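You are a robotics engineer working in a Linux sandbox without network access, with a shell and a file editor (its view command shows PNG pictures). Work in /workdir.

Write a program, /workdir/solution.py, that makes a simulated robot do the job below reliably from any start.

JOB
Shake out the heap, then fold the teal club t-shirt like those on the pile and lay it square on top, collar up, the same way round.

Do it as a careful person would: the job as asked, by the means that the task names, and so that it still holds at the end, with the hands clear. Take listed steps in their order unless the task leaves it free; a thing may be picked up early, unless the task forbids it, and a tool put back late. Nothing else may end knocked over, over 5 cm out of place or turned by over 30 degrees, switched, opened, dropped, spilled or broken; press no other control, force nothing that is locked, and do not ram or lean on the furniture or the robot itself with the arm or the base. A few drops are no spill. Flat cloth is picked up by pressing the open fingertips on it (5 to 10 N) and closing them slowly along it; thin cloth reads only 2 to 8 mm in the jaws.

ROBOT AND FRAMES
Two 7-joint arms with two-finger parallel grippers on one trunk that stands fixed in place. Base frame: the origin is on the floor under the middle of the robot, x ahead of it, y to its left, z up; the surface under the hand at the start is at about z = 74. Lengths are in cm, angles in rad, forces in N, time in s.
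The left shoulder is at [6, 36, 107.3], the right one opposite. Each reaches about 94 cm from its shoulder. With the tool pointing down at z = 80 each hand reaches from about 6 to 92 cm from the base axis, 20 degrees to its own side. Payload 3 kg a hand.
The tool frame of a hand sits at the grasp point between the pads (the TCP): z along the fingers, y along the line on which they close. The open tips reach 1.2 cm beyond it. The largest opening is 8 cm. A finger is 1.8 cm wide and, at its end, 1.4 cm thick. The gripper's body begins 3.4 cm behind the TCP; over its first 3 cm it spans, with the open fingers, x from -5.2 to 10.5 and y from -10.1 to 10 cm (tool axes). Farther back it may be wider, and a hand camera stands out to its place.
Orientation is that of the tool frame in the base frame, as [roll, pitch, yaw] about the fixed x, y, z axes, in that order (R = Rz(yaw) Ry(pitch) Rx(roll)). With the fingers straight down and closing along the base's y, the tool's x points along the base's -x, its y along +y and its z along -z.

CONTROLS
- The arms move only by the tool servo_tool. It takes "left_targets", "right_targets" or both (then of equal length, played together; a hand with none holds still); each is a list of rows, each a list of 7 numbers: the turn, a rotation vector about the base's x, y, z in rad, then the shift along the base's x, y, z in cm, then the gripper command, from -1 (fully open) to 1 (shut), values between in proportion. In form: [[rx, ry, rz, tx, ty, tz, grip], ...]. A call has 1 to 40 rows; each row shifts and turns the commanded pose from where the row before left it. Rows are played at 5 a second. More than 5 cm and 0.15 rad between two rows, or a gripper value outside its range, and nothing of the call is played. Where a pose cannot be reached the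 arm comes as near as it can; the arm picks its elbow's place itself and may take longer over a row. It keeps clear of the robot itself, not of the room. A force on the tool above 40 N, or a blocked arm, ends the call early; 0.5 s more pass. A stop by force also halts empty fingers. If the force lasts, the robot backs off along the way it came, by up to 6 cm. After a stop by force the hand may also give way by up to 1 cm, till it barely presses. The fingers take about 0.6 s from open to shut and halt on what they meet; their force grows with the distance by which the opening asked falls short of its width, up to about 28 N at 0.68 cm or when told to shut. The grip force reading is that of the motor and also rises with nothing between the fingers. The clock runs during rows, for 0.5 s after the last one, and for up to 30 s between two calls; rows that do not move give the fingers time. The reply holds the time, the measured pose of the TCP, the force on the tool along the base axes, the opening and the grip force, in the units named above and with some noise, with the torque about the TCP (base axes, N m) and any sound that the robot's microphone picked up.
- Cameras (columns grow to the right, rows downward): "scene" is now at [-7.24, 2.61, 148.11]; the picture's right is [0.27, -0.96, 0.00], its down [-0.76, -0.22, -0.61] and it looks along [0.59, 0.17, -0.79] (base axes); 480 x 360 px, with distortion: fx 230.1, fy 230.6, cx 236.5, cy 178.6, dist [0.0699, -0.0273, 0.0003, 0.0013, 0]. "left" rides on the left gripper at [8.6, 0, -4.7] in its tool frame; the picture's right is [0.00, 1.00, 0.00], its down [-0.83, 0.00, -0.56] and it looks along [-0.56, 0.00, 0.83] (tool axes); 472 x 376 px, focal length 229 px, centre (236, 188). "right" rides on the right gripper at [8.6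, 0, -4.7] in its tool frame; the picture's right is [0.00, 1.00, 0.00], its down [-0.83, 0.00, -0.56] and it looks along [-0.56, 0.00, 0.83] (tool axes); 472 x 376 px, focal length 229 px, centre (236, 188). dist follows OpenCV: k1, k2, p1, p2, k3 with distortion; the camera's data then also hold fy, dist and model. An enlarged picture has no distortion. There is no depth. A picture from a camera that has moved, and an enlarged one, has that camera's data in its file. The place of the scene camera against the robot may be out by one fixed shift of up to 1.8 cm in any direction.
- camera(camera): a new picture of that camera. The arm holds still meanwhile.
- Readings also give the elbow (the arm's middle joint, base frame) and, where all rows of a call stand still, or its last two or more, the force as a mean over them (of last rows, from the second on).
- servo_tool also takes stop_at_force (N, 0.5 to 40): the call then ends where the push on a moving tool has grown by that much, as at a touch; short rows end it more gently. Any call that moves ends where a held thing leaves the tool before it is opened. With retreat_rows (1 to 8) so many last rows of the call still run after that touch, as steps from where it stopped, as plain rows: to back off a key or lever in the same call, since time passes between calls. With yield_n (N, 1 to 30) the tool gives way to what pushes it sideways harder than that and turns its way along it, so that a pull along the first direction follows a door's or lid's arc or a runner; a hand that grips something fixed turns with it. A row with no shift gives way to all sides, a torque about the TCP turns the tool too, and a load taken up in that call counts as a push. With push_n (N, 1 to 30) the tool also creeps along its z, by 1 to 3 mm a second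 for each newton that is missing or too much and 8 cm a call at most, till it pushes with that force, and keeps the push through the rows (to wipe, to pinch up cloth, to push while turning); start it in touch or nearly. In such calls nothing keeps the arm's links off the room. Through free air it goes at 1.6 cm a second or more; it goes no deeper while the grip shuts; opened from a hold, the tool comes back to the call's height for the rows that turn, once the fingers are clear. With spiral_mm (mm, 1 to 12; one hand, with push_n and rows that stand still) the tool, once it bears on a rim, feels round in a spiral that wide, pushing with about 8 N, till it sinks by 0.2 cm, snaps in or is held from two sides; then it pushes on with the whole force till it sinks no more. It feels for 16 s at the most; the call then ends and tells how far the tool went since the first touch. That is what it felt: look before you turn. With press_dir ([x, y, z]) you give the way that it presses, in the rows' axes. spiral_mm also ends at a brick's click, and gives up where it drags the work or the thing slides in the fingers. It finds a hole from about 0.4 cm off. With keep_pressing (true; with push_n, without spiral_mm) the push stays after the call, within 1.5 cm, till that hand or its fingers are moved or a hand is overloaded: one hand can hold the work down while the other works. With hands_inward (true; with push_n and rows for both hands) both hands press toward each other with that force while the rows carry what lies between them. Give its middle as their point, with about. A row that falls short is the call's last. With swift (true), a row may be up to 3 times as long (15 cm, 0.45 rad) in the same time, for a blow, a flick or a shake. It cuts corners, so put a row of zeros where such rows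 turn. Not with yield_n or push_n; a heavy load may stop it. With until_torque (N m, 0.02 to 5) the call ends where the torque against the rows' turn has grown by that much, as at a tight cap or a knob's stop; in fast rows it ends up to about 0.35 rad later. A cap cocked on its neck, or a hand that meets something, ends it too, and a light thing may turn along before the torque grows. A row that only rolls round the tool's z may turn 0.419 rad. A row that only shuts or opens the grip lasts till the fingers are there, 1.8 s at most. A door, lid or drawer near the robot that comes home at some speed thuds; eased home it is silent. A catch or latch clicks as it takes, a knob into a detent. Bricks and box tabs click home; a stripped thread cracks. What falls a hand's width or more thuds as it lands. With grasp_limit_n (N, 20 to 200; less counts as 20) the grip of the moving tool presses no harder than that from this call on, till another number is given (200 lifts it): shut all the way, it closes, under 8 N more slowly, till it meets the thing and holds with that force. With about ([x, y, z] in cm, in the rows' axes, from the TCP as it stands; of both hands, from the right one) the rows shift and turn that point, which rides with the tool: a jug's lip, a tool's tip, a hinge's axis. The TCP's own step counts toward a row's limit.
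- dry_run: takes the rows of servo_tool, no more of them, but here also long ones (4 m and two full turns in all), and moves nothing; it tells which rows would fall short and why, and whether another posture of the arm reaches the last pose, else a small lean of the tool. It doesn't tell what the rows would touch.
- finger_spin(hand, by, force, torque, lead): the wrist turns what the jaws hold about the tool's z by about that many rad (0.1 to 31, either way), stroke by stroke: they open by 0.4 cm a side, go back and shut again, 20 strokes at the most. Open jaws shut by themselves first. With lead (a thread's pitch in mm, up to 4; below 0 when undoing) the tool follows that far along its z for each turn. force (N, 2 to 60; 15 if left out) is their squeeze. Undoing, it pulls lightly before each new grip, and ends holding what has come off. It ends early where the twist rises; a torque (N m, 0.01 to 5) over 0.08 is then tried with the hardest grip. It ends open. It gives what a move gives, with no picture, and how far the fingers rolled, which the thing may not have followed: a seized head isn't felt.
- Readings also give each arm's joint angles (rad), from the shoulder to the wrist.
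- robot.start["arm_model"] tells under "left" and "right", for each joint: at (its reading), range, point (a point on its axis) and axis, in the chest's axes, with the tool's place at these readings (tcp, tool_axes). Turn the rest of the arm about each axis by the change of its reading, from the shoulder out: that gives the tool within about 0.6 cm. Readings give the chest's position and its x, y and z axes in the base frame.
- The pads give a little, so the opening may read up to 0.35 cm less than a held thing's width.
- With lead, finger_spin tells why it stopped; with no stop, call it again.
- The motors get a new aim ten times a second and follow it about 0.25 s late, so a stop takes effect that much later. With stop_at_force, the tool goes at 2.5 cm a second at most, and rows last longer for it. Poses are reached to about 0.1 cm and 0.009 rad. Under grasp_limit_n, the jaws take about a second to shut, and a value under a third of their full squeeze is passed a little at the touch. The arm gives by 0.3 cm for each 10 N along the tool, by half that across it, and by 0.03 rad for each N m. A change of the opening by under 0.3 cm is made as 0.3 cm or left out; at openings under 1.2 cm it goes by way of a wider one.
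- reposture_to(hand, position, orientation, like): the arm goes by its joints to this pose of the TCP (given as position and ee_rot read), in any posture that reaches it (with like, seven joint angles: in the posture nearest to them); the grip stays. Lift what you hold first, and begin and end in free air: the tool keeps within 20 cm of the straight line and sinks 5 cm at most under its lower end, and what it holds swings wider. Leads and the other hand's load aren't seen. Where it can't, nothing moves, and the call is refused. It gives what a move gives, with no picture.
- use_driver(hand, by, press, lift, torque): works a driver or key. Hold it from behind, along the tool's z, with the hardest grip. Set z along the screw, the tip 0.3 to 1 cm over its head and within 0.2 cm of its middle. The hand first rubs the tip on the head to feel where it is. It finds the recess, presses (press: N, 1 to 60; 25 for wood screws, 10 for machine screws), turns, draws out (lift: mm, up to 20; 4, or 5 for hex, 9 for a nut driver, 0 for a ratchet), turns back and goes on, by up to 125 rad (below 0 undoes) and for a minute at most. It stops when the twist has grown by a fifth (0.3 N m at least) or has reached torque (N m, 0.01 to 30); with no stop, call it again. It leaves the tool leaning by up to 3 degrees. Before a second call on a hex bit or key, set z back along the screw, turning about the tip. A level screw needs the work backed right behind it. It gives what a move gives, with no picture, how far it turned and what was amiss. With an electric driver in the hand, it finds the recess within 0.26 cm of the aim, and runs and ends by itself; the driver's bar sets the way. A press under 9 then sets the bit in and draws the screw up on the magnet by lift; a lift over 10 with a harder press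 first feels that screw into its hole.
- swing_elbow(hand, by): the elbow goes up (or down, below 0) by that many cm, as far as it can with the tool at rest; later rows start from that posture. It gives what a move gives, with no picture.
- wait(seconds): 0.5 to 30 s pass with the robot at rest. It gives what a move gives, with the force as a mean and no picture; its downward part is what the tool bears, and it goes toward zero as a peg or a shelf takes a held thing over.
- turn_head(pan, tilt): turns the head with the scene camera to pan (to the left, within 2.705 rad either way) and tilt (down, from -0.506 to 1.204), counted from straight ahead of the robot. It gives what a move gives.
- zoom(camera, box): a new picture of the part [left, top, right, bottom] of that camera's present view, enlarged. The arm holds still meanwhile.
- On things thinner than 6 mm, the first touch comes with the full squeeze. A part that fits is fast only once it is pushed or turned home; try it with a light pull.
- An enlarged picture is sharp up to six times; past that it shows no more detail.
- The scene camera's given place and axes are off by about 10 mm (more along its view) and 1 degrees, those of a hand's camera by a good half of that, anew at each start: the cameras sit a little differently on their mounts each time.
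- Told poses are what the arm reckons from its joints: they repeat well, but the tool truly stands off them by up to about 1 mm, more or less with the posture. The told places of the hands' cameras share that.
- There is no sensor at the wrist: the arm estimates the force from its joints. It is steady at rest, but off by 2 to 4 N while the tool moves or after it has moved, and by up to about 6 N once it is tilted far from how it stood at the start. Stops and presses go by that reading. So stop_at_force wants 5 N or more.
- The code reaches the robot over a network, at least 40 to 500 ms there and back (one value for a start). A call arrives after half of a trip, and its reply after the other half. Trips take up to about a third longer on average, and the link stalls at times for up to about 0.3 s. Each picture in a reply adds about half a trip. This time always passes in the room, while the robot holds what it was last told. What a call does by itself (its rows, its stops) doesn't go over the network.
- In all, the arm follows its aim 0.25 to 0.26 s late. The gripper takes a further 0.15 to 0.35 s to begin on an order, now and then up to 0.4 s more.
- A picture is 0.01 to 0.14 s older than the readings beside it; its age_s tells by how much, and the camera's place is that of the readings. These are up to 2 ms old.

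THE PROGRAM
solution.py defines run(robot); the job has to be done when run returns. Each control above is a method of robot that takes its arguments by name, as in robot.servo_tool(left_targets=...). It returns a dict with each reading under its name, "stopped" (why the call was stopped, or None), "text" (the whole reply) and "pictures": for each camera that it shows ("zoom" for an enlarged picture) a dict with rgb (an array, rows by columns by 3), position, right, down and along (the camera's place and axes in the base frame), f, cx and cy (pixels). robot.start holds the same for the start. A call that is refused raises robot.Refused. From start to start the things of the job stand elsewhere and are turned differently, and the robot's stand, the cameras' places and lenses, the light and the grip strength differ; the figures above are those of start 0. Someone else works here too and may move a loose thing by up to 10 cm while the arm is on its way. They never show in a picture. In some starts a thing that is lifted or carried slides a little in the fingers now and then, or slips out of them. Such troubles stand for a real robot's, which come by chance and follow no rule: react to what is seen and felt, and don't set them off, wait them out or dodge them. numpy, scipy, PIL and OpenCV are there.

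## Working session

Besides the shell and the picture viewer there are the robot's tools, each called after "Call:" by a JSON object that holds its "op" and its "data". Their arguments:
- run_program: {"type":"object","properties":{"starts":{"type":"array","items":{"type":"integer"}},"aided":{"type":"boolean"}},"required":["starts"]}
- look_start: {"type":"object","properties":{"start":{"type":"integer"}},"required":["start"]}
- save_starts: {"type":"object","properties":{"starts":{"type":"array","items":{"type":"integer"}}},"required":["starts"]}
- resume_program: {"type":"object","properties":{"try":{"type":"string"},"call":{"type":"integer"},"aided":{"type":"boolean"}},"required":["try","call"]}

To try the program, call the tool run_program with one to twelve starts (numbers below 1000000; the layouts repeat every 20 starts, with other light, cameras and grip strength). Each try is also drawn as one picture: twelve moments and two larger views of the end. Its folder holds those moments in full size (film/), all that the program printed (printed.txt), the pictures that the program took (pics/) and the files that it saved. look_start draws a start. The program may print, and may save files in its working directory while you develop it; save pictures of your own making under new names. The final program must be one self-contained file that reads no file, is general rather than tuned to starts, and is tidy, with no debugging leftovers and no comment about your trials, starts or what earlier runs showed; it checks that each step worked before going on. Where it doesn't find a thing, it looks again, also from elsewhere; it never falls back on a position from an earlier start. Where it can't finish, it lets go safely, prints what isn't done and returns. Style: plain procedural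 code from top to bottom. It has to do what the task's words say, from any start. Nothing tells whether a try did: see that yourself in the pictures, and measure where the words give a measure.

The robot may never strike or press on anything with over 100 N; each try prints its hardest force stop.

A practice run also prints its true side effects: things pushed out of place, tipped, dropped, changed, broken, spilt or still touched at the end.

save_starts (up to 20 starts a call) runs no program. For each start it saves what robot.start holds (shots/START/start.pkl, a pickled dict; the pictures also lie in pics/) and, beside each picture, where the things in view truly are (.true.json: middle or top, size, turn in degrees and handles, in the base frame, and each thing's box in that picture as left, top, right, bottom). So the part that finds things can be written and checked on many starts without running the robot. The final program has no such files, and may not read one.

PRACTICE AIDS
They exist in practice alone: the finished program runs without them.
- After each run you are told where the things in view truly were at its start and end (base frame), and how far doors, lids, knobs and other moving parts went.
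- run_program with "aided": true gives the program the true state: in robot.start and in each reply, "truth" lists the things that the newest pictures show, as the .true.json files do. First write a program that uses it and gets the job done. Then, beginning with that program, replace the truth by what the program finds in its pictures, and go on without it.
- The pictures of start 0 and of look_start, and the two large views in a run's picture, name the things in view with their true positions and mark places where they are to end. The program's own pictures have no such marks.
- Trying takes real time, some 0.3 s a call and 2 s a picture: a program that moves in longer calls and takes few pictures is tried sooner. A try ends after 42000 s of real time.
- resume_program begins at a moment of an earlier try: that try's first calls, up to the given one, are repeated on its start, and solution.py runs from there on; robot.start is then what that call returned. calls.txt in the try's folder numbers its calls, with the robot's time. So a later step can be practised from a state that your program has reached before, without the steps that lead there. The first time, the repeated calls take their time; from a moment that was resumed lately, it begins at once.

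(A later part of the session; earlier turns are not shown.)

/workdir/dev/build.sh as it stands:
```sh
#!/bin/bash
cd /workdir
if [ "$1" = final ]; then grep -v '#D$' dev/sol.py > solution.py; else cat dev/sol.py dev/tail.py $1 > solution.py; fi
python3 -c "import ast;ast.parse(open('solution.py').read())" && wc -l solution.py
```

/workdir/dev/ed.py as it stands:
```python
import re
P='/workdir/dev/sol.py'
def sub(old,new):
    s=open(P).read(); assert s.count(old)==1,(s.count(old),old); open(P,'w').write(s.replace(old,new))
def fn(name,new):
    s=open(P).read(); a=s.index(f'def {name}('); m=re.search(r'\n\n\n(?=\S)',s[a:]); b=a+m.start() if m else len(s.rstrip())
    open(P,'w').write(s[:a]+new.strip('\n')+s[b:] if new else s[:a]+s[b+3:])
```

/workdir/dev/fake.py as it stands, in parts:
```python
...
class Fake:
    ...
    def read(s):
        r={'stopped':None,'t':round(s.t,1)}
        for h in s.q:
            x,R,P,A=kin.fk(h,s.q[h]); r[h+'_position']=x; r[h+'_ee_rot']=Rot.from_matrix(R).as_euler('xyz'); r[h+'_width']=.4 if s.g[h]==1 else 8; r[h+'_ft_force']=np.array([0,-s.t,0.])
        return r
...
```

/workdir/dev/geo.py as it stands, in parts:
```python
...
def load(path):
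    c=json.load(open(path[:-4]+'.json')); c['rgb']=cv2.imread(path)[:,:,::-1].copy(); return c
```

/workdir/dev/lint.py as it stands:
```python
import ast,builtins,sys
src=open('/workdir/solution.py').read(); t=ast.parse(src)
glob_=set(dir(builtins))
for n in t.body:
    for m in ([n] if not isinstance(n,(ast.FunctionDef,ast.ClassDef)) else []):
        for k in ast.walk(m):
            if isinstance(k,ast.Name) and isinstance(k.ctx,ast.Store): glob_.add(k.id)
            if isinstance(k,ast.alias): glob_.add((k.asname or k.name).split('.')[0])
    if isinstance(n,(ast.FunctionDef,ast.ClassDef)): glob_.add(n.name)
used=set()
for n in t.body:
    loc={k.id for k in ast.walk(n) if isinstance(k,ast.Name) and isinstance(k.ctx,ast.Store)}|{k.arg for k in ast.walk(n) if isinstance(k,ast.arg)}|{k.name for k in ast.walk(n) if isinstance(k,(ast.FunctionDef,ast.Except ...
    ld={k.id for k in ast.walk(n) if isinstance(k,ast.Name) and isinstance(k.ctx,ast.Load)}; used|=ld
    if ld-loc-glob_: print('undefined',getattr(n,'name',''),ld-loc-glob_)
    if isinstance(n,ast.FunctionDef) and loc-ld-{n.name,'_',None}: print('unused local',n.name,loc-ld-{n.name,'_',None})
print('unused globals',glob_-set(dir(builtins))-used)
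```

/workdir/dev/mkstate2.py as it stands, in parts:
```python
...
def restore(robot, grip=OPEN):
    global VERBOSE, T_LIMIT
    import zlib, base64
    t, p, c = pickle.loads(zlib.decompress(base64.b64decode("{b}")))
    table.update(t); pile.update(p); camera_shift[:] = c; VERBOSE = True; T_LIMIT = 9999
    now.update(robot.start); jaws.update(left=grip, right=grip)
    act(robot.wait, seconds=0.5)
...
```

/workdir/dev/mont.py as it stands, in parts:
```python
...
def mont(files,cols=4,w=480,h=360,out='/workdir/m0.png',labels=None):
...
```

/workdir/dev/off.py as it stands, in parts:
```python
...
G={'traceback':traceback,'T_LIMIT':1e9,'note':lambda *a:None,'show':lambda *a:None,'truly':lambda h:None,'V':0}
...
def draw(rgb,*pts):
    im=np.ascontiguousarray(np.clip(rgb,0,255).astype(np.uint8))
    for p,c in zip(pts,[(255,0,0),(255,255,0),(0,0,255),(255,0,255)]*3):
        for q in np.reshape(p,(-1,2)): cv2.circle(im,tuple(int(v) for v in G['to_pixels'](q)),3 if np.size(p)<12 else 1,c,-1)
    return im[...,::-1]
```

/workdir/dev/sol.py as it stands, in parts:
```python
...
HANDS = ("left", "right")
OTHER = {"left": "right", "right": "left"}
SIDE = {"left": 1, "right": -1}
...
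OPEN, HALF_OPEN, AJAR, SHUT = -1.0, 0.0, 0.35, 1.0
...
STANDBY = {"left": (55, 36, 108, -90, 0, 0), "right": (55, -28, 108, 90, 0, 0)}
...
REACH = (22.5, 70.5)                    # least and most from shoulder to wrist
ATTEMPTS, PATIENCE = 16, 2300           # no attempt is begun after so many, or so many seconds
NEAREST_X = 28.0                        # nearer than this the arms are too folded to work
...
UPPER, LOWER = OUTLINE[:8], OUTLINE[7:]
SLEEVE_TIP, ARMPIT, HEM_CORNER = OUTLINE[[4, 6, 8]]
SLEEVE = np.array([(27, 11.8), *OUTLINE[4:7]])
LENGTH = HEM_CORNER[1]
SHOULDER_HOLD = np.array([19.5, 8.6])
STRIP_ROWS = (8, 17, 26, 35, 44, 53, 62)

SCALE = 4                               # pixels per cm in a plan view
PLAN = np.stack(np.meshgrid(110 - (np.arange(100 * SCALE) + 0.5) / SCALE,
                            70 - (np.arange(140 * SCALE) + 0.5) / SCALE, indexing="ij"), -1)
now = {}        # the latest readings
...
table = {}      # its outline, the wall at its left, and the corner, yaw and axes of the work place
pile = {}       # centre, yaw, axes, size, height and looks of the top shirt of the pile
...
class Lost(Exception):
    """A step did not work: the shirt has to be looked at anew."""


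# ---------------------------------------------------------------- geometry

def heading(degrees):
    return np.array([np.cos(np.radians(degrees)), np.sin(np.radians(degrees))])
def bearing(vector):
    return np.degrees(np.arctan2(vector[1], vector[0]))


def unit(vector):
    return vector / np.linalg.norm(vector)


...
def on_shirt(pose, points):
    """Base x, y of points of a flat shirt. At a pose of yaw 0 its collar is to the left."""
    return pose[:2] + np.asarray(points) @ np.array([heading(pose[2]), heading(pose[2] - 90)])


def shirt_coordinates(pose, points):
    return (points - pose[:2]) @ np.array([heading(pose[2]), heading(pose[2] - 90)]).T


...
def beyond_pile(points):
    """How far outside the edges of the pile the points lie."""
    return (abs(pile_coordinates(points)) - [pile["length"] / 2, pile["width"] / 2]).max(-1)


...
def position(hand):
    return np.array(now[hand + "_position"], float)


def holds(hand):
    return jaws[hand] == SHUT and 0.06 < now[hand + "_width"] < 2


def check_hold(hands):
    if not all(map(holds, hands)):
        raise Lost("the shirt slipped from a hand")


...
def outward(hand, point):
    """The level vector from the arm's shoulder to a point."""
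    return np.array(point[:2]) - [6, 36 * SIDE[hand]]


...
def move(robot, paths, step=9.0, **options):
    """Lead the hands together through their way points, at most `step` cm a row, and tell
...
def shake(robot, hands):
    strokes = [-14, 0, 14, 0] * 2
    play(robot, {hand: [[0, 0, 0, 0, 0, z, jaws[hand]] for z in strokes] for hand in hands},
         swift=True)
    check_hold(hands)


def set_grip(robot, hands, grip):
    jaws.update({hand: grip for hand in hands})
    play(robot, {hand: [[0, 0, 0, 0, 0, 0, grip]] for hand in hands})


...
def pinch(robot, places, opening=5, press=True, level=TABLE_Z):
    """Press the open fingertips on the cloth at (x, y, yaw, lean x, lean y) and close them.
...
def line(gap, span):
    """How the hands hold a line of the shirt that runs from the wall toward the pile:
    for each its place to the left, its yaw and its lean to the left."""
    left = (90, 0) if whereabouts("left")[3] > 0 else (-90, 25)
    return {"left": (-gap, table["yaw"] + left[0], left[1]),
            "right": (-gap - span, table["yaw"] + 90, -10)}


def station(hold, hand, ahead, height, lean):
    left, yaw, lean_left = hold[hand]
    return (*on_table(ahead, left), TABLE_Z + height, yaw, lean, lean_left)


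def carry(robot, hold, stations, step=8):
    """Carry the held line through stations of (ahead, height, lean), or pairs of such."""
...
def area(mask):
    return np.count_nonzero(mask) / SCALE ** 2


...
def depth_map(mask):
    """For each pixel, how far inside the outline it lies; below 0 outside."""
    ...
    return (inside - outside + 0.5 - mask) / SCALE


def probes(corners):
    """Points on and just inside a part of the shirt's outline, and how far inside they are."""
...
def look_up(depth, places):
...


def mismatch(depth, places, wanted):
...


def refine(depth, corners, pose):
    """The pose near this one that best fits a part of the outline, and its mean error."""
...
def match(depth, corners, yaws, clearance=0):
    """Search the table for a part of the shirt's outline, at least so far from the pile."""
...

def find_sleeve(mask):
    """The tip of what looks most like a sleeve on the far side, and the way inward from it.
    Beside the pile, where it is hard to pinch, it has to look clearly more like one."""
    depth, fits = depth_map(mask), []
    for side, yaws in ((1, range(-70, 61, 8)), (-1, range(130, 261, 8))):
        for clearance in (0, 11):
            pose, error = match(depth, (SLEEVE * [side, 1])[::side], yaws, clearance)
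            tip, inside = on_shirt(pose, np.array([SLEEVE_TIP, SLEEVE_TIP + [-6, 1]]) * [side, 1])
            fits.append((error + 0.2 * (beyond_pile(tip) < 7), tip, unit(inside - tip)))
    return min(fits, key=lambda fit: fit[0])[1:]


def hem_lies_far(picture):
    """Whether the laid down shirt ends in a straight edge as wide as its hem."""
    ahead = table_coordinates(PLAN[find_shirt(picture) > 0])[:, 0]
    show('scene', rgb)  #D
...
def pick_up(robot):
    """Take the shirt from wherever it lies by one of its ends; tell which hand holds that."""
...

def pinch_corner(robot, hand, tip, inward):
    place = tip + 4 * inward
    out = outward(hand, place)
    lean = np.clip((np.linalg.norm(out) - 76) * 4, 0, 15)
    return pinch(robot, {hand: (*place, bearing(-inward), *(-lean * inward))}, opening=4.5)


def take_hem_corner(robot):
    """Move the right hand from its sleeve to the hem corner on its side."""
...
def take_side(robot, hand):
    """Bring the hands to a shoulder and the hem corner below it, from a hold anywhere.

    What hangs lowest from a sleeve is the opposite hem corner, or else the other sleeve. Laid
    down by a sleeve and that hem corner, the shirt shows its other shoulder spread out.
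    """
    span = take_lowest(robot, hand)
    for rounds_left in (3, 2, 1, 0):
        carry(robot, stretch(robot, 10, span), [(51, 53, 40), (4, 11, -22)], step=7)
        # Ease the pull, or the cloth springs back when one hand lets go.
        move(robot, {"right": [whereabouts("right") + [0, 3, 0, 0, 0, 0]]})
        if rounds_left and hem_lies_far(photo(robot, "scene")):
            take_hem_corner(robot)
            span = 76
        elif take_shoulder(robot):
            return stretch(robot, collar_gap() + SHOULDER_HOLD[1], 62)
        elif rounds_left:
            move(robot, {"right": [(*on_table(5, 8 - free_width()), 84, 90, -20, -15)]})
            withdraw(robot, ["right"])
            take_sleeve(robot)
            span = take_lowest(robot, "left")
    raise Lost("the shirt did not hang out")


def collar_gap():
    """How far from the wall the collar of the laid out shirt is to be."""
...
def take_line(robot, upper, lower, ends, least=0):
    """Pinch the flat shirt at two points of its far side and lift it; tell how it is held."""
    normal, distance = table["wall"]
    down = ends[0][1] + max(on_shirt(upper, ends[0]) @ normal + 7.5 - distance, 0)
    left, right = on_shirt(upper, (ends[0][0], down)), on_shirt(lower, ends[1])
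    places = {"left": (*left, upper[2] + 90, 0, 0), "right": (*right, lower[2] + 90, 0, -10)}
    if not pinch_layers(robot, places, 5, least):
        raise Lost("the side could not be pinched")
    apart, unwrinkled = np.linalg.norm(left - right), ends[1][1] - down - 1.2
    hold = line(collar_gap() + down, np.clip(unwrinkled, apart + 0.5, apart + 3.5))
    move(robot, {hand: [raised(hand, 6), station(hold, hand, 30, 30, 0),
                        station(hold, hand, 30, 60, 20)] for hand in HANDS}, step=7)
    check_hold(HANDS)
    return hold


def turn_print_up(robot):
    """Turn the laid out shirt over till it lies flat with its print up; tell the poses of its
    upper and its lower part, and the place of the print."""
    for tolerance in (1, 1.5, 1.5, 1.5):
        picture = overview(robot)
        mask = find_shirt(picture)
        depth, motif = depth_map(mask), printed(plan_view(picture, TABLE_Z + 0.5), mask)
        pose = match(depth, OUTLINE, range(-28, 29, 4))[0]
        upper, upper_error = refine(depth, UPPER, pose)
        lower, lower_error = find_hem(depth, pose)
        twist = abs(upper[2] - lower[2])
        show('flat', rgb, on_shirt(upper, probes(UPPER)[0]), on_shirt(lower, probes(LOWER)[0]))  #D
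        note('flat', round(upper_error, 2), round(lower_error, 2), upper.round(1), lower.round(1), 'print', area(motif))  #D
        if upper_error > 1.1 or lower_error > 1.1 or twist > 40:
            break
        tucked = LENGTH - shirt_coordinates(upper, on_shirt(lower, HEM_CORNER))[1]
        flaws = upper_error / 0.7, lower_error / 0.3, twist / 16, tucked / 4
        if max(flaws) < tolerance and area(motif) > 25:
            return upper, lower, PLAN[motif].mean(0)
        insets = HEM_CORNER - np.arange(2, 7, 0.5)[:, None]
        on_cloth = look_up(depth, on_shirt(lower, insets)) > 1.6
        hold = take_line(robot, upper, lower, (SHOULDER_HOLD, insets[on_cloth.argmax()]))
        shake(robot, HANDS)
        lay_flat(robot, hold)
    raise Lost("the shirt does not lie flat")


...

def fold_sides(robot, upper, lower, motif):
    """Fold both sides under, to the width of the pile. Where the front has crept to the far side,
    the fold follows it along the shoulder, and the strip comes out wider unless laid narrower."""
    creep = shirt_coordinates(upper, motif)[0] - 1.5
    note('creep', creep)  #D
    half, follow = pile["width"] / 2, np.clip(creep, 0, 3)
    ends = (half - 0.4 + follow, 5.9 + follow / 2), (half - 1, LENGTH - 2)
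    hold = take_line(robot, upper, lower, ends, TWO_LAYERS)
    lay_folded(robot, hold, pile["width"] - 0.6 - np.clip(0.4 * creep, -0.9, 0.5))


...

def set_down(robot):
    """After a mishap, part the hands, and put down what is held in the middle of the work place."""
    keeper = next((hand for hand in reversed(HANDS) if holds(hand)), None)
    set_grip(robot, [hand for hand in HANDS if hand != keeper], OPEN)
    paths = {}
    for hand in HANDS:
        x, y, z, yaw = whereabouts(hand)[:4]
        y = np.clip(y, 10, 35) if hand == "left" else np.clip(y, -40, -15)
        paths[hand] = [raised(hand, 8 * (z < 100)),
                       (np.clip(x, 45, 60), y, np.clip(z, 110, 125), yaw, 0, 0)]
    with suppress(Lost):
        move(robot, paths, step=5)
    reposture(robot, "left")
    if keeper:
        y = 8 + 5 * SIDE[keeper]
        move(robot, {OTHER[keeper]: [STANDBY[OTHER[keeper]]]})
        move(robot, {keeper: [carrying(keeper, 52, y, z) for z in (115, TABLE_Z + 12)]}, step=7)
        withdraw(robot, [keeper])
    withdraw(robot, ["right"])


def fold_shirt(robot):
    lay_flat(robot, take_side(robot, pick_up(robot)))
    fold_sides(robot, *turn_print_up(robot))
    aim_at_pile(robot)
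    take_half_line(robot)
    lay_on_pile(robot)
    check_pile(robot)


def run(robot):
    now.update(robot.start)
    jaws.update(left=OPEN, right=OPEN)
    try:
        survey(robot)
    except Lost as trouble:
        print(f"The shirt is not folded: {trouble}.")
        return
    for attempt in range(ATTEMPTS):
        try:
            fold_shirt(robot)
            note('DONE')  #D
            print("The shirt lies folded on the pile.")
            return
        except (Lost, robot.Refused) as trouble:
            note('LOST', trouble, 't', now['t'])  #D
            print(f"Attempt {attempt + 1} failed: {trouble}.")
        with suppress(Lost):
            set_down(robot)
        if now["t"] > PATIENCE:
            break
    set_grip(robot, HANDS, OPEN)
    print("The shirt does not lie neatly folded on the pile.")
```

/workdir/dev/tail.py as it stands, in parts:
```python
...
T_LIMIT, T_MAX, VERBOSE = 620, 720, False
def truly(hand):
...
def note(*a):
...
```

```bash
cd /workdir; cat > dev/t_sl3.py <<'E'
from hi import *
import pickle
globals().update({k:v for k,v in G.items() if not k.startswith('__')})
data=pickle.load(open('/tmp/sl.pkl','rb'))
def match2(depth, corners, yaws, barred):
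    points, wanted = probes(corners)
    near=depth[::6, ::6] > -3
    places = PLAN[::6, ::6][near]
    pen = 3 * barred[::6, ::6][near]
    fits = []
    for yaw in yaws:
        turned = on_shirt(np.array([0, 0, yaw]), points)
        origins = places - turned.mean(0)
        errors = mismatch(depth, origins[:, None] + turned, wanted) + pen
        fits.append((errors.min(), *origins[errors.argmin()], yaw))
    return min((refine(depth, corners, np.array(fit[1:])) for fit in sorted(fits)[:4]), key=lambda fit: fit[1])
def v2(mask):
    depth, fits = depth_map(mask), []
    pose, herr = match(depth, LOWER, range(-20, 121, 7))
    hem = (np.linalg.norm(PLAN - on_shirt(pose, HEM_CORNER), axis=-1) < 22) & (herr < 0.35)
    for side, yaws in ((1, range(-70, 61, 8)), (-1, range(130, 261, 8))):
        for clearance in (0, 11):
            pose, error = match2(depth, (SLEEVE * [side, 1])[::side], yaws, hem | (beyond_pile(PLAN) < clearance))
            tip, inside = on_shirt(pose, np.array([SLEEVE_TIP, SLEEVE_TIP + [-6, 1]]) * [side, 1])
            fits.append((error + 0.2 * (beyond_pile(tip) < 7), tip, unit(inside - tip)))
    r=min(fits, key=lambda fit: fit[0])
    return r[1],r[2],herr,r[0]
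def lab(D,tip,inw):
    p=tip+4*inw; d=np.linalg.norm(D['true'][:,:2]-p,axis=1); dep=look_up(depth_map(D['mask']),p[None])[0]
    return 's%2d h%2d dep%4.1f pile%2d'%(d[2:].min(),d[:2].min(),dep,beyond_pile(p))
ims=[];labs=[]
for D in data:
    table.clear();pile.clear();table.update(D['table']);pile.update(D['pile'])
    a=find_sleeve(D['mask']); b=v2(D['mask'])
    ch=np.linalg.norm(a[0]-b[0])>2
    print(D['name'],lab(D,*a),'hem %.2f err %.2f'%b[2:], ' => '+lab(D,*b[:2]) if ch else '')
    if ch: ims.append(draw(D['rgb']*1.3,a[0],[b[0],b[0]+4*b[1]])[110:370,40:460]); labs.append(D['name'])
mont(ims,4,470,290,labels=labs)
E
python3 dev/t_sl3.py
```

```text
026_start23/d110 s 9 h 6 dep 2.6 pile68 hem 0.36 err 0.36 
026_start23/d159 s 3 h 9 dep 2.7 pile24 hem 0.50 err 0.42 
026_start25/d051 s 3 h20 dep 2.8 pile 6 hem 0.30 err 0.88  => s19 h 8 dep 2.6 pile 4
026_start25/d186 s 4 h25 dep 2.9 pile43 hem 0.49 err 0.11 
026_start31/d147 s 3 h29 dep 2.7 pile15 hem 0.51 err 0.30 
028_start19/d051 s22 h 3 dep 2.3 pile22 hem 0.19 err 0.79  => s 6 h36 dep 2.7 pile51
028_start19/d079 s 2 h 7 dep 2.8 pile31 hem 0.68 err 0.35 
028_start24/d051 s 1 h51 dep 2.0 pile53 hem 0.17 err 0.42 
028_start30/d052 s 1 h53 dep 2.0 pile57 hem 0.26 err 0.51 
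028_start30/d113 s 2 h49 dep 2.3 pile60 hem 0.89 err 0.39 
028_start30/d140 s 2 h 8 dep 2.7 pile30 hem 0.65 err 0.49 
028_start33/d051 s37 h10 dep 2.6 pile18 hem 0.17 err 0.44  => s 1 h50 dep 2.5 pile60
028_start33/d079 s 2 h26 dep 2.6 pile21 hem 0.71 err 0.45 
028_start35/d104 s 3 h13 dep 2.7 pile42 hem 0.46 err 0.16 
028_start35/d227 s16 h15 dep 2.8 pile41 hem 0.33 err 0.73  => s39 h 8 dep 2.0 pile61
028_start35/d254 s30 h19 dep 2.8 pile45 hem 0.08 err 0.81  => s 1 h40 dep 1.8 pile19
028_start35/d281 s23 h12 dep 2.6 pile44 hem 0.81 err 0.32 
028_start37/d128 s20 h22 dep-0.7 pile33 hem 1.04 err 0.88 
028_start37/d189 s 3 h25 dep 2.7 pile34 hem 0.33 err 0.37  => s21 h 6 dep 2.8 pile15
028_start38/d052 s 3 h14 dep 2.9 pile 4 hem 0.19 err 0.91  => s20 h15 dep 2.0 pile40
028_start38/d125 s19 h 2 dep 2.1 pile19 hem 0.20 err 0.62  => s11 h37 dep 1.9 pile50
028_start38/d153 s 0 h 8 dep 2.1 pile30 hem 0.56 err 0.31 
028_start38/d276 s 1 h33 dep 2.7 pile14 hem 0.68 err 0.42 
034_start49/d055 s 3 h15 dep 2.9 pile 5 hem 0.32 err 0.95  => s12 h37 dep 2.5 pile51
034_start49/d117 s 3 h16 dep 3.1 pile 4 hem 0.44 err 0.41 
034_start49/d271 s22 h15 dep 2.1 pile30 hem 0.80 err 0.80 
034_start49/d299 s31 h19 dep 2.8 pile42 hem 0.05 err 0.81  => s 1 h41 dep 2.5 pile12
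034_start49/d327 s29 h12 dep 2.6 pile33 hem 0.69 err 0.41 
034_start49/d355 s34 h14 dep 2.8 pile35 hem 0.11 err 0.76  => s 5 h42 dep 3.0 pile 4
034_start49/d383 s32 h11 dep 2.9 pile37 hem 0.19 err 0.69  => s 3 h41 dep 3.4 pile 5
034_start50/d055 s 3 h52 dep 1.6 pile61 hem 0.82 err 0.78 
034_start50/d083 s 4 h43 dep 3.0 pile62 hem 1.09 err 0.64 
034_start50/d111 s 4 h 9 dep 2.8 pile25 hem 0.19 err 0.99  => s27 h28 dep 2.1 pile51
034_start50/d232 s21 h 3 dep 2.7 pile15 hem 0.64 err 0.31 
034_start50/d261 s 4 h13 dep 2.8 pile44 hem 0.55 err 0.19 
034_start53/d159 s 2 h33 dep 2.7 pile17 hem 1.09 err 0.32 
034_start53/d243 s 3 h13 dep 2.9 pile45 hem 0.41 err 0.22 
034_start53/d341 s22 h 3 dep 2.8 pile13 hem 0.19 err 0.47  => s 1 h52 dep 2.0 pile62
034_start55/d055 s48 h 1 dep 2.8 pile 9 hem 0.07 err 0.77  => s 2 h47 dep 2.1 pile55
034_start55/d084 s 2 h32 dep 2.8 pile35 hem 0.51 err 0.18 
034_start56/d055 s 2 h47 dep 2.9 pile67 hem 1.05 err 0.63 
034_start58/d055 s10 h 3 dep 3.2 pile58 hem 0.76 err 0.66 
034_start58/d083 s 2 h23 dep 2.9 pile25 hem 0.55 err 0.15 
035_start49/d220 s 2 h19 dep 2.8 pile31 hem 0.45 err 0.20 
035_start50/d055 s29 h 8 dep 2.7 pile15 hem 0.08 err 0.37  => s 4 h45 dep 2.9 pile54
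035_start50/d084 s 3 h28 dep 2.7 pile18 hem 0.58 err 0.27 
035_start50/d113 s 3 h29 dep 2.7 pile24 hem 0.44 err 0.20 
035_start50/d286 s30 h 5 dep 2.0 pile 4 hem 0.29 err 0.59  => s 3 h53 dep 2.0 pile52
035_start53/d055 s 5 h46 dep 2.6 pile66 hem 1.07 err 0.46 
035_start53/d202 s 2 h44 dep 2.8 pile64 hem 1.18 err 0.67 
035_start60/d138 s 0 h15 dep 2.3 pile36 hem 0.86 err 0.72 
035_start62/d138 s 3 h 9 dep 2.7 pile27 hem 0.63 err 0.50 
035_start63/d119 s 2 h 5 dep 2.0 pile23 hem 0.59 err 0.61 
035_start64/d148 s 2 h23 dep 2.8 pile36 hem 0.37 err 0.34 
035_start66/d136 s 3 h46 dep 2.4 pile57 hem 0.29 err 0.58  => s22 h 2 dep 2.2 pile13
035_start67/d190 s11 h 8 dep 2.8 pile38 hem 0.85 err 0.46 
035_start67/d218 s28 h13 dep 2.7 pile40 hem 0.16 err 0.39  => s 3 h40 dep 2.6 pile11
035_start67/d246 s 3 h35 dep 2.8 pile23 hem 0.16 err 0.29 
```

View /workdir/m0.png

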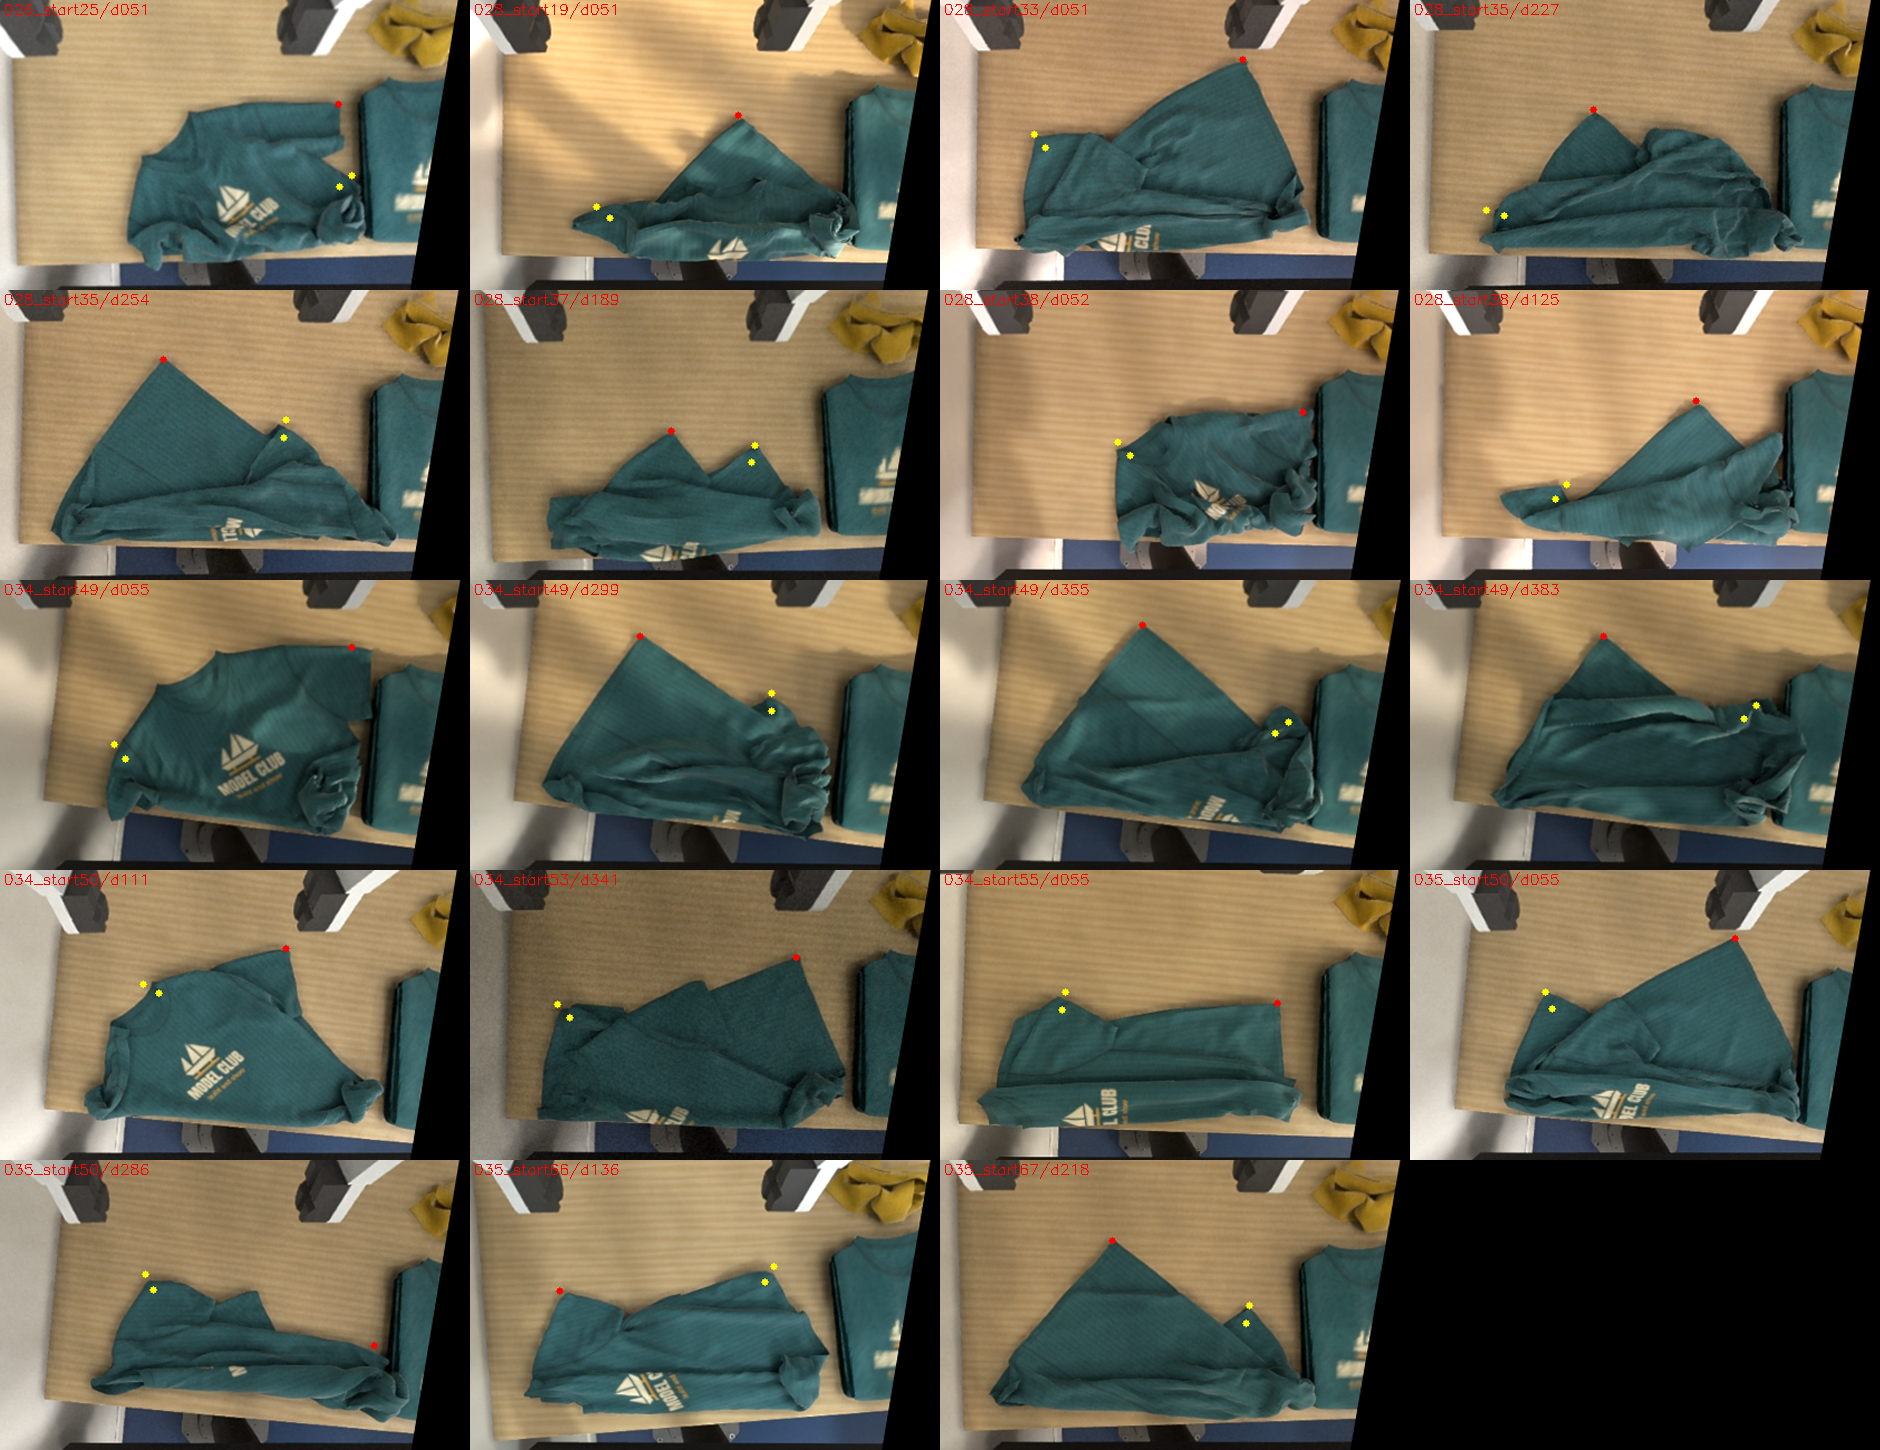

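```bash
cd /workdir; cp dev/sol.py dev/sol_035.py; cd dev; python3 - <<'E'
from ed import *
sub('ATTEMPTS, PATIENCE = 16, 2300 ','ATTEMPTS, PATIENCE = 16, 2100 ')
sub('apart + 0.5, apart + 3.5))','apart + 0.5, apart + 7))')
sub('''    """A step did not work: the shirt has to be looked at anew."""
''','''    """A step did not work: the shirt has to be looked at anew."""


class Slipped(Lost):
    """A hand has lost its hold; the other one may still have the shirt by a corner."""
''')
sub('''def check_hold(hands):
    if not all(map(holds, hands)):
        raise Lost(''','''def holder():
    return next((hand for hand in reversed(HANDS) if holds(hand)), None)


def check_hold(hands):
    if not all(map(holds, hands)):
        raise Slipped(''')
fn('match','''
def match(depth, corners, yaws, barred=False):
    """Search the table for a part of the shirt's outline, but not at the barred places."""
    points, wanted = probes(corners)
    near = depth[::6, ::6] > -3
    places = PLAN[::6, ::6][near]
    penalty = 3 * np.broadcast_to(barred, depth.shape)[::6, ::6][near]
    fits = []
    for yaw in yaws:
        turned = on_shirt(np.array([0, 0, yaw]), points)
        origins = places - turned.mean(0)
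        errors = mismatch(depth, origins[:, None] + turned, wanted) + penalty
        fits.append((errors.min(), *origins[errors.argmin()], yaw))
    return min((refine(depth, corners, np.array(fit[1:])) for fit in sorted(fits)[:4]),
               key=lambda fit: fit[1])
''')
fn('find_sleeve','''
def find_sleeve(mask):
    """The tip of what looks most like a sleeve on the far side, and the way inward from it.
    A corner with two long edges is the hem's. Beside the pile, where it is hard to pinch,
    a corner has to look clearly more like a sleeve."""
    depth, fits = depth_map(mask), []
    pose, error = match(depth, LOWER, range(-20, 121, 7))
    hem = (np.linalg.norm(PLAN - on_shirt(pose, HEM_CORNER), axis=-1) < 22) & (error < 0.22)
    for side, yaws in ((1, range(-70, 61, 8)), (-1, range(130, 261, 8))):
        for barred in (hem, hem | (beyond_pile(PLAN) < 11)):
            pose, error = match(depth, (SLEEVE * [side, 1])[::side], yaws, barred)
            tip, inside = on_shirt(pose, np.array([SLEEVE_TIP, SLEEVE_TIP + [-6, 1]]) * [side, 1])
            fits.append((error + 0.2 * (beyond_pile(tip) < 7), tip, unit(inside - tip)))
    return min(fits, key=lambda fit: fit[0])[1:]
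''')
fn('stretch','''
def stretch(robot, gap, least, most):
    """Lift the shirt between both hands, part them from the least span till it is taut, and shake
    it; tell how it is held."""
    hold = line(gap, least)
    between = {hand: (58, 8 + least / 3 * SIDE[hand], 112, hold[hand][1], 0, 0) for hand in HANDS}
    move(robot, {hand: [between[hand], station(hold, hand, 36, 64, 35)] for hand in HANDS}, step=8)
    for _ in range(2):
        check_hold(HANDS)
        slack = np.array(now["left_ft_force"])
        widest = move(robot, {"right": [station(line(gap, most), "right", 36, 64, 35)]},
                      step=1, stop_at_force=5)
        note('stretch', round(least + 6, 1), '->', np.linalg.norm(position("left") - position("right")).round(1), (now['left_ft_force'] - slack).round(1), now['right_ft_force'])  #D
        if widest or (slack - now["left_ft_force"] + now["right_ft_force"])[1] > 2.5:
            break
    hold = line(gap, np.linalg.norm(position("left") - position("right")) - 2.5)
    carry(robot, hold, [(36, 64, 35)])
    shake(robot, HANDS)
    note('   holds', truly('left'), truly('right'))  #D
    return hold
''')
sub('''        carry(robot, stretch(robot, 10, span), [(51, 53, 40), (4, 11, -22)], step=7)
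''','''        hold = stretch(robot, 10, span - 6, min(span + 12, DIAGONAL + 1))
        carry(robot, hold, [(51, 53, 40), (4, 11, -22)], step=7)
''')
sub('collar_gap() + SHOULDER_HOLD[1], 62)','collar_gap() + SHOULDER_HOLD[1], FLANK - 5, FLANK + 2)')
sub('''SHOULDER_HOLD = np.array([19.5, 8.6])
''','''SHOULDER_HOLD = np.array([19.5, 8.6])
FLANK = np.linalg.norm(HEM_CORNER - SHOULDER_HOLD)
DIAGONAL = np.linalg.norm(HEM_CORNER * [-1, 1] - SLEEVE_TIP)
''')
fn('pinch_corner','''
def pinch_corner(robot, hand, tip, inward):
    """Pinch a corner of the lying shirt; beside the pile, with the jaws closing along its edge."""
    place = tip + 4 * inward
    yaw = bearing(-inward) if beyond_pile(place) > 7.5 else pile["yaw"] - 90
    lean = np.clip((np.linalg.norm(outward(hand, place)) - 76) * 4, 0, 15)
    return pinch(robot, {hand: (*place, yaw, *(-lean * inward))}, opening=4.5)
''')
sub('''    note('creep', creep)  #D
''','''    note('creep', creep)  #D
''')
sub('np.clip(0.4 * creep, -0.9, 0.5)','np.clip(0.4 * creep, -0.6, 0.5)')
sub('''        if upper_error > 1.1 or lower_error > 1.1 or twist > 40:
            break
''','''        print_up = area(motif) > 25
        creep = shirt_coordinates(upper, PLAN[motif].mean(0))[0] - 1.5 if print_up else 0
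        if upper_error > 1.1 or lower_error > 1.1 or twist > 40 or creep > 4.3:
            break
''')
sub('''        if max(flaws) < tolerance and area(motif) > 25:
            return upper, lower, PLAN[motif].mean(0)
''','''        if max(flaws) < tolerance and print_up:
            return upper, lower, creep
''')
sub('upper and its lower part, and the place of the print."""','upper and its lower part, and how far its front has crept to the far side."""')
sub('def fold_sides(robot, upper, lower, motif):','def fold_sides(robot, upper, lower, creep):')
sub('''    creep = shirt_coordinates(upper, motif)[0] - 1.5
''','')
sub('''def set_down(robot):
    """After a mishap, part the hands, and put down what is held in the middle of the work place."""
    keeper = next((hand for hand in reversed(HANDS) if holds(hand)), None)
''','''def recover(robot, keep_hold):
    """After a mishap, part the hands. Unless one of them is to keep its hold, put down what is held
    in the middle of the work place."""
    keeper = holder()
''')
sub('''        y = 8 + 5 * SIDE[keeper]
        move(robot, {OTHER[keeper]: [STANDBY[OTHER[keeper]]]})
''','''        move(robot, {OTHER[keeper]: [STANDBY[OTHER[keeper]]]})
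        if keep_hold and holds(keeper):
            return
        y = 8 + 5 * SIDE[keeper]
''')
sub('take_side(robot, pick_up(robot))','take_side(robot, holder() or pick_up(robot))')
s=open(P).read(); a=s.index('    for attempt in range(ATTEMPTS):\n        try:\n            fold_shirt')
open(P,'w').write(s[:a]+'''    for attempt in range(1, ATTEMPTS + 1):
        try:
            fold_shirt(robot)
            note('DONE')  #D
            print("The shirt lies folded on the pile.")
            return
        except (Lost, robot.Refused) as trouble:
            note('LOST', trouble, 't', now['t'])  #D
            print(f"Attempt {attempt} failed: {trouble}.")
            going_on = attempt < ATTEMPTS and now["t"] < PATIENCE
            with suppress(Lost):
                recover(robot, keep_hold=going_on and isinstance(trouble, Slipped))
        if not going_on:
            break
    set_grip(robot, HANDS, OPEN)
    print("The shirt does not lie neatly folded on the pile.")
''')
E
cd ..; dev/build.sh final; python3 dev/lint.py; cat dev/t_all.py | head -60; cat dev/mkstate2.py; cp dev/final_030.py solution.py
```

```text
1145 solution.py
unused globals {'run'}
from off import *
G['placed']=lambda m,c,y,b,w: print(' bulge %.1f wide %.1f out %.1f'%(b,w,G['beyond_pile'](G['PLAN'][m>0]).max()),end='')
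class Stop(Exception): pass
def stop(*a,**k): raise Stop()
for d in sorted(glob.glob('runs/028_start*')):
    S=list(shots(d)); P=G['pile']; G['camera_shift'][2]=77.85-P['z']; P['z']=77.85; G['put_pile'](P['centre']+.4*P['ahead'],P['yaw']); G['now']['t']=250
    for i,(n,who,f,T) in enumerate(S):
        p=geo.load(f); G['overview']=lambda r:p
        if 'look_down' in who: p['position']=p['position']+G['camera_shift']
        if who.endswith('check_pile/look_down/photo'):
            G['look_down']=lambda *a:p; G['close_up']=lambda *a:p; print(d,end='')
            try: G['check_pile'](None); print(' ok')
            except G['Lost'] as e: print('  ',e)
        if 'turn_print_up/overview' in who:
            G['take_line']=stop
            try: G['fold_sides'](None,*G['turn_print_up'](None))
            except Stop: pass
        if 'take_half_line' in who: r=G['find_strip'](p); print('   strip %.1f'%r[1],(np.diff(r[2])[:,0]-P['width']).round(1))
        if who.endswith('take_side/photo'): G['hem_lies_far'](p)
        if who.endswith('pick_up/overview/photo'):
            G['grab_from_table']=G['grab_from_pile']=stop
            try: G['pick_up'](None)
            except Stop: pass
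# mkstate2.py RUN -> source that restores table, pile, camera_shift (final-build runs)
from fin import *
import pickle,zlib,base64
resurvey(sys.argv[1]); t,p,c=G['table'],G['pile'],G['camera_shift']
p['looks']=np.round(p['looks'])
b=base64.b64encode(zlib.compress(pickle.dumps((t,p,c)))).decode()
print(f'''

def restore(robot, grip=OPEN):
    global VERBOSE, T_LIMIT
    import zlib, base64
    t, p, c = pickle.loads(zlib.decompress(base64.b64decode("{b}")))
    table.update(t); pile.update(p); camera_shift[:] = c; VERBOSE = True; T_LIMIT = 9999
    now.update(robot.start); jaws.update(left=grip, right=grip)
    act(robot.wait, seconds=0.5)
''')
```

```bash
cd /workdir; dev/build.sh final >/dev/null; python3 dev/t_all.py 2>&1 | tail -8; python3 dev/mkstate2.py runs/035_start68 > dev/x_slip.py; cat >> dev/x_slip.py <<'E'

whole = job


def job(robot):
    global survey, fold_shirt
    folding = fold_shirt

    def survey(robot):
        global T_LIMIT, T_MAX
        restore(robot, SHUT); T_LIMIT, T_MAX = 330, 440

    def fold_shirt(robot):
        global fold_shirt
        fold_shirt = folding
        check_hold(HANDS)
    whole(robot)
E
dev/build.sh dev/x_slip.py; head -c 300 dev/x_slip.py; sed -n 66,69p runs/035_start68/calls.txt | cut -c1-150
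```

```text
   strip 69.5 [-2.1 -1.4 -1.3 -1.3 -1.5 -1.4 -1.3]
runs/028_start35 bulge 0.5 wide 2.5 out 2.2   the shirt sticks out from the pile
Traceback (most recent call last):
  File "/workdir/dev/t_all.py", line 16, in <module>
    try: G['fold_sides'](None,*G['turn_print_up'](None))
                               ~~~~~~~~~~~~~~~~~~^^^^^^
  File "sol", line 996, in turn_print_up
Lost: the shirt does not lie flat
1291 solution.py


def restore(robot, grip=OPEN):
    global VERBOSE, T_LIMIT
    import zlib, base64
    t, p, c = pickle.loads(zlib.decompress(base64.b64decode("eJztfX+MndWZ3hgbGMIEBhhg4ozhBgYYw2CG4hCzcYJ9Ls2itRehLH/kD6rww04nigPIMYWsWMlKiQN0FqHkBiGEEIoQohFd0YiyNEsJi6IoSiOKUhqhVZSiXRqhKO1ShFaI0qT3Zd6333Ofec+1z3DtM366 175.6 s servo_tool
67 177.5 s servo_tool
68 179.2 s servo_tool
69 181.3 s servo_tool
```

Call:
{"op": "resume_program", "data": {"try": "035_start68", "call": 67, "aided": true}}

```text
start 68: the program ran to its end; ended at 330 s after 62 calls; force stops 0; side effects: club tee is still touched; picture: runs/036_start68/film.png
truly, at the start (base frame, cm): teal club t-shirt middle [50.7, 5.9, 78.4], its own corners (two of the hem, then the upper outer ends) [[60.0, 5.6, 74.3], [49.4, 4.2, 74.2], [60.1, 17.4, 75.2], [56.8, -0.8, 74.1]], the middle of its top edge [40.2, 10.3, 74.4], 12% lying open; folded club t-shirt middle [45.8, -35.2, 76.9], turned -96.0 degrees; folded club t-shirt middle [46.6, -35.7, 74.9], turned -98.0 degrees; yellow cloth middle [72.7, -41.2, 76.6], its own corners [[70.5, -41.0, 74.1], [74.8, -51.8, 75.6], [80.0, -33.7, 76.0], [76.1, -27.7, 74.2]], 21% lying open
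truly, at the end (base frame, cm): teal club t-shirt middle [48.9, 18.3, 74.7], its own corners (two of the hem, then the upper outer ends) [[54.9, -17.3, 74.2], [28.4, -14.0, 77.4], [47.9, 35.7, 74.9], [84.7, 28.9, 74.5]], the middle of its top edge [52.8, 48.2, 74.2], 74% lying open; folded club t-shirt middle [45.8, -35.2, 76.9], turned -96.0 degrees; folded club t-shirt middle [46.6, -35.7, 74.9], turned -98.0 degrees
LOST the shirt slipped from a hand t 178.9
   swing [np.float64(69.75), np.float64(70.0), np.float64(70.75), np.float64(70.0)]
hang left 70.125 true [61, 73, 50, 19, 15]
pinch take_tip {'r': ([55.8, 5.1, 75.5], 0.3)} [(76.44, 1.6)] 8.3 
stretch 70.1 -> 71.5 [ 1.  -5.2 -0.3] [1.9, 5.7, 0.9]
   holds [56, 72, 51, 17, 17] [45, 4, 52, 70, 64]
far 36.0 24.161458333333332
diagonal 1.11 11.4 [ 50.  44. -42.]
pinch pinch_corner {'l': ([44.7, 44.7, 75.6], 0.42)} [(75.61, 10.6)] 3.0 
   swing [np.float64(73.5), np.float64(74.0), np.float64(74.0), np.float64(73.75)]
hang left 73.8125 true [52, 75, 67, 3, 36]
pinch take_tip {'r': ([53.0, 8.8, 75.6], 0.45)} [(76.4, 1.1)] 4.3 
stretch 73.8 -> 72.0 [ 0.3 -3.4  0.6] [0.8, 7.2, -0.1]
   holds [49, 72, 65, 4, 35] [34, 2, 53, 66, 68]
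far 45.0 26.90625
diagonal 0.15 11.7 [ 61.  35. -51.]
pinch take_shoulder {'l': ([66.9, 14.4, 75.5], 0.39)} [(75.47, 7.9)] 7.9 
stretch 62.0 -> 60.2 [-2.  -3.4  2.4] [2.5, 6.1, 1.0]
   holds [69, 60, 17, 54, 20] [36, 2, 53, 73, 67]
^^^^^^^^^^^^^^^^^^^^^^
  File "solution.py", line 214, in play
    stopped = act(robot.servo_tool, **targets, **options)["stopped"]
              ~~~^^^^^^^^^^^^^^^^^^^^^^^^^^^^^^^^^^^^^^^^
  File "solution.py", line 131, in act
    if (now.get('t') or 0) > T_LIMIT: raise RuntimeError('time limit')  #D
                                      ^^^^^^^^^^^^^^^^^^^^^^^^^^^^^^^^
RuntimeError: time limit

calls 62 sim 330.2 real 1970
```

```bash
cd /workdir; dev/build.sh final; python3 dev/lint.py; cp dev/sol.py dev/sol_037.py; cp solution.py dev/final_037.py; grep -n "note(\|show(\|pickle\|traceback\|T_LIMIT\|truly\|placed(" solution.py; awk 'length>104' solution.py; python3 -m pyflakes solution.py 2>&1 | head; python3 - <<'E'
import ast,builtins
src=open('/workdir/solution.py').read(); ns={}; exec(src,ns)
import dis,types
def walk(c):
    for i in dis.get_instructions(c):
        if i.opname=='LOAD_GLOBAL' and i.argval not in ns and not hasattr(builtins,i.argval): print('undefined',c.co_name,i.argval)
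    for k in c.co_consts:
        if isinstance(k,types.CodeType): walk(k)
walk(compile(src,'s','exec')); print(ns['FLANK'],ns['DIAGONAL'])
E
sed -n '/^def turn_print_up/,/^def abreast/p;/^def recover/,$p' solution.py
```

```text
1145 solution.py
unused globals {'run'}
python3.13: No module named pyflakes
60.973846852564584 77.67535001530408
def turn_print_up(robot):
    """Turn the laid out shirt over till it lies flat with its print up; tell the poses of its
    upper and its lower part, and how far its front has crept to the far side."""
    for tolerance in (1, 1.5, 1.5, 1.5):
        picture = overview(robot)
        mask = find_shirt(picture)
        depth, motif = depth_map(mask), printed(plan_view(picture, TABLE_Z + 0.5), mask)
        pose = match(depth, OUTLINE, range(-28, 29, 4))[0]
        upper, upper_error = refine(depth, UPPER, pose)
        lower, lower_error = find_hem(depth, pose)
        twist = abs(upper[2] - lower[2])
        print_up = area(motif) > 25
        creep = shirt_coordinates(upper, PLAN[motif].mean(0))[0] - 1.5 if print_up else 0
        if upper_error > 1.1 or lower_error > 1.1 or twist > 40 or creep > 4.3:
            break
        tucked = LENGTH - shirt_coordinates(upper, on_shirt(lower, HEM_CORNER))[1]
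        flaws = upper_error / 0.7, lower_error / 0.3, twist / 16, tucked / 4
        if max(flaws) < tolerance and print_up:
            return upper, lower, creep
        insets = HEM_CORNER - np.arange(2, 7, 0.5)[:, None]
        on_cloth = look_up(depth, on_shirt(lower, insets)) > 1.6
        hold = take_line(robot, upper, lower, (SHOULDER_HOLD, insets[on_cloth.argmax()]))
        shake(robot, HANDS)
        lay_flat(robot, hold)
    raise Lost("the shirt does not lie flat")


# ---------------------------------------------------------------- folding

def lay_folded(robot, hold, width):
    """Lay down a shirt that hangs from its far fold line: first its lower flap toward the robot,
    then the body back over it. The upper flap goes under the body by itself."""
    turn, fold = width + np.array([0.7, -1.8]), np.array([6.3, 3.5])

    def both(ahead, height, lean):
        return np.transpose(np.broadcast_arrays(ahead, height, [lean] * 2))

    carry(robot, hold, [both(29, turn + 25, 10)] * 4 + [both(-1, turn, -25)], step=3.5)
    carry(robot, hold, [both(5.8, turn - 2.8, -20), both(fold + 0.65 * width, 8, -20),
                        both(fold + width - 4, 4, -25)], step=3.5)
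    carry(robot, hold, [both(fold + width - 1, 3, -27)] * 2, step=1.5)
    set_grip(robot, HANDS, AJAR)
    move(robot, {hand: [station(hold, hand, far + 4, 3.5, -27)]
                 for hand, far in zip(HANDS, fold + width)}, step=2)
    withdraw(robot, HANDS)


def fold_sides(robot, upper, lower, creep):
    """Fold both sides under, to the width of the pile. Where the front has crept to the far side,
    the fold follows it along the shoulder, and the strip comes out wider unless laid narrower."""
    half, follow = pile["width"] / 2, np.clip(creep, 0, 3)
    ends = (half - 0.4 + follow, 5.9 + follow / 2), (half - 1, LENGTH - 2)
    hold = take_line(robot, upper, lower, ends, TWO_LAYERS)
    lay_folded(robot, hold, pile["width"] - 0.6 - np.clip(0.4 * creep, -0.6, 0.5))


def abreast(centre, z, yaw, lean, splay):
def recover(robot, keep_hold):
    """After a mishap, part the hands. Unless one of them is to keep its hold, put down what is held
    in the middle of the work place."""
    keeper = holder()
    set_grip(robot, [hand for hand in HANDS if hand != keeper], OPEN)
    paths = {}
    for hand in HANDS:
        x, y, z, yaw = whereabouts(hand)[:4]
        y = np.clip(y, 10, 35) if hand == "left" else np.clip(y, -40, -15)
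        paths[hand] = [raised(hand, 8 * (z < 100)),
                       (np.clip(x, 45, 60), y, np.clip(z, 110, 125), yaw, 0, 0)]
    with suppress(Lost):
        move(robot, paths, step=5)
    reposture(robot, "left")
    if keeper:
        move(robot, {OTHER[keeper]: [STANDBY[OTHER[keeper]]]})
        if keep_hold and holds(keeper):
            return
        y = 8 + 5 * SIDE[keeper]
        move(robot, {keeper: [carrying(keeper, 52, y, z) for z in (115, TABLE_Z + 12)]}, step=7)
        withdraw(robot, [keeper])
    withdraw(robot, ["right"])


def fold_shirt(robot):
    lay_flat(robot, take_side(robot, holder() or pick_up(robot)))
    fold_sides(robot, *turn_print_up(robot))
    aim_at_pile(robot)
    take_half_line(robot)
    lay_on_pile(robot)
    check_pile(robot)


def run(robot):
    now.update(robot.start)
    jaws.update(left=OPEN, right=OPEN)
    try:
        survey(robot)
    except Lost as trouble:
        print(f"The shirt is not folded: {trouble}.")
        return
    for attempt in range(1, ATTEMPTS + 1):
        try:
            fold_shirt(robot)
            print("The shirt lies folded on the pile.")
            return
        except (Lost, robot.Refused) as trouble:
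            print(f"Attempt {attempt} failed: {trouble}.")
            going_on = attempt < ATTEMPTS and now["t"] < PATIENCE
            with suppress(Lost):
                recover(robot, keep_hold=going_on and isinstance(trouble, Slipped))
        if not going_on:
            break
    set_grip(robot, HANDS, OPEN)
    print("The shirt does not lie neatly folded on the pile.")
```

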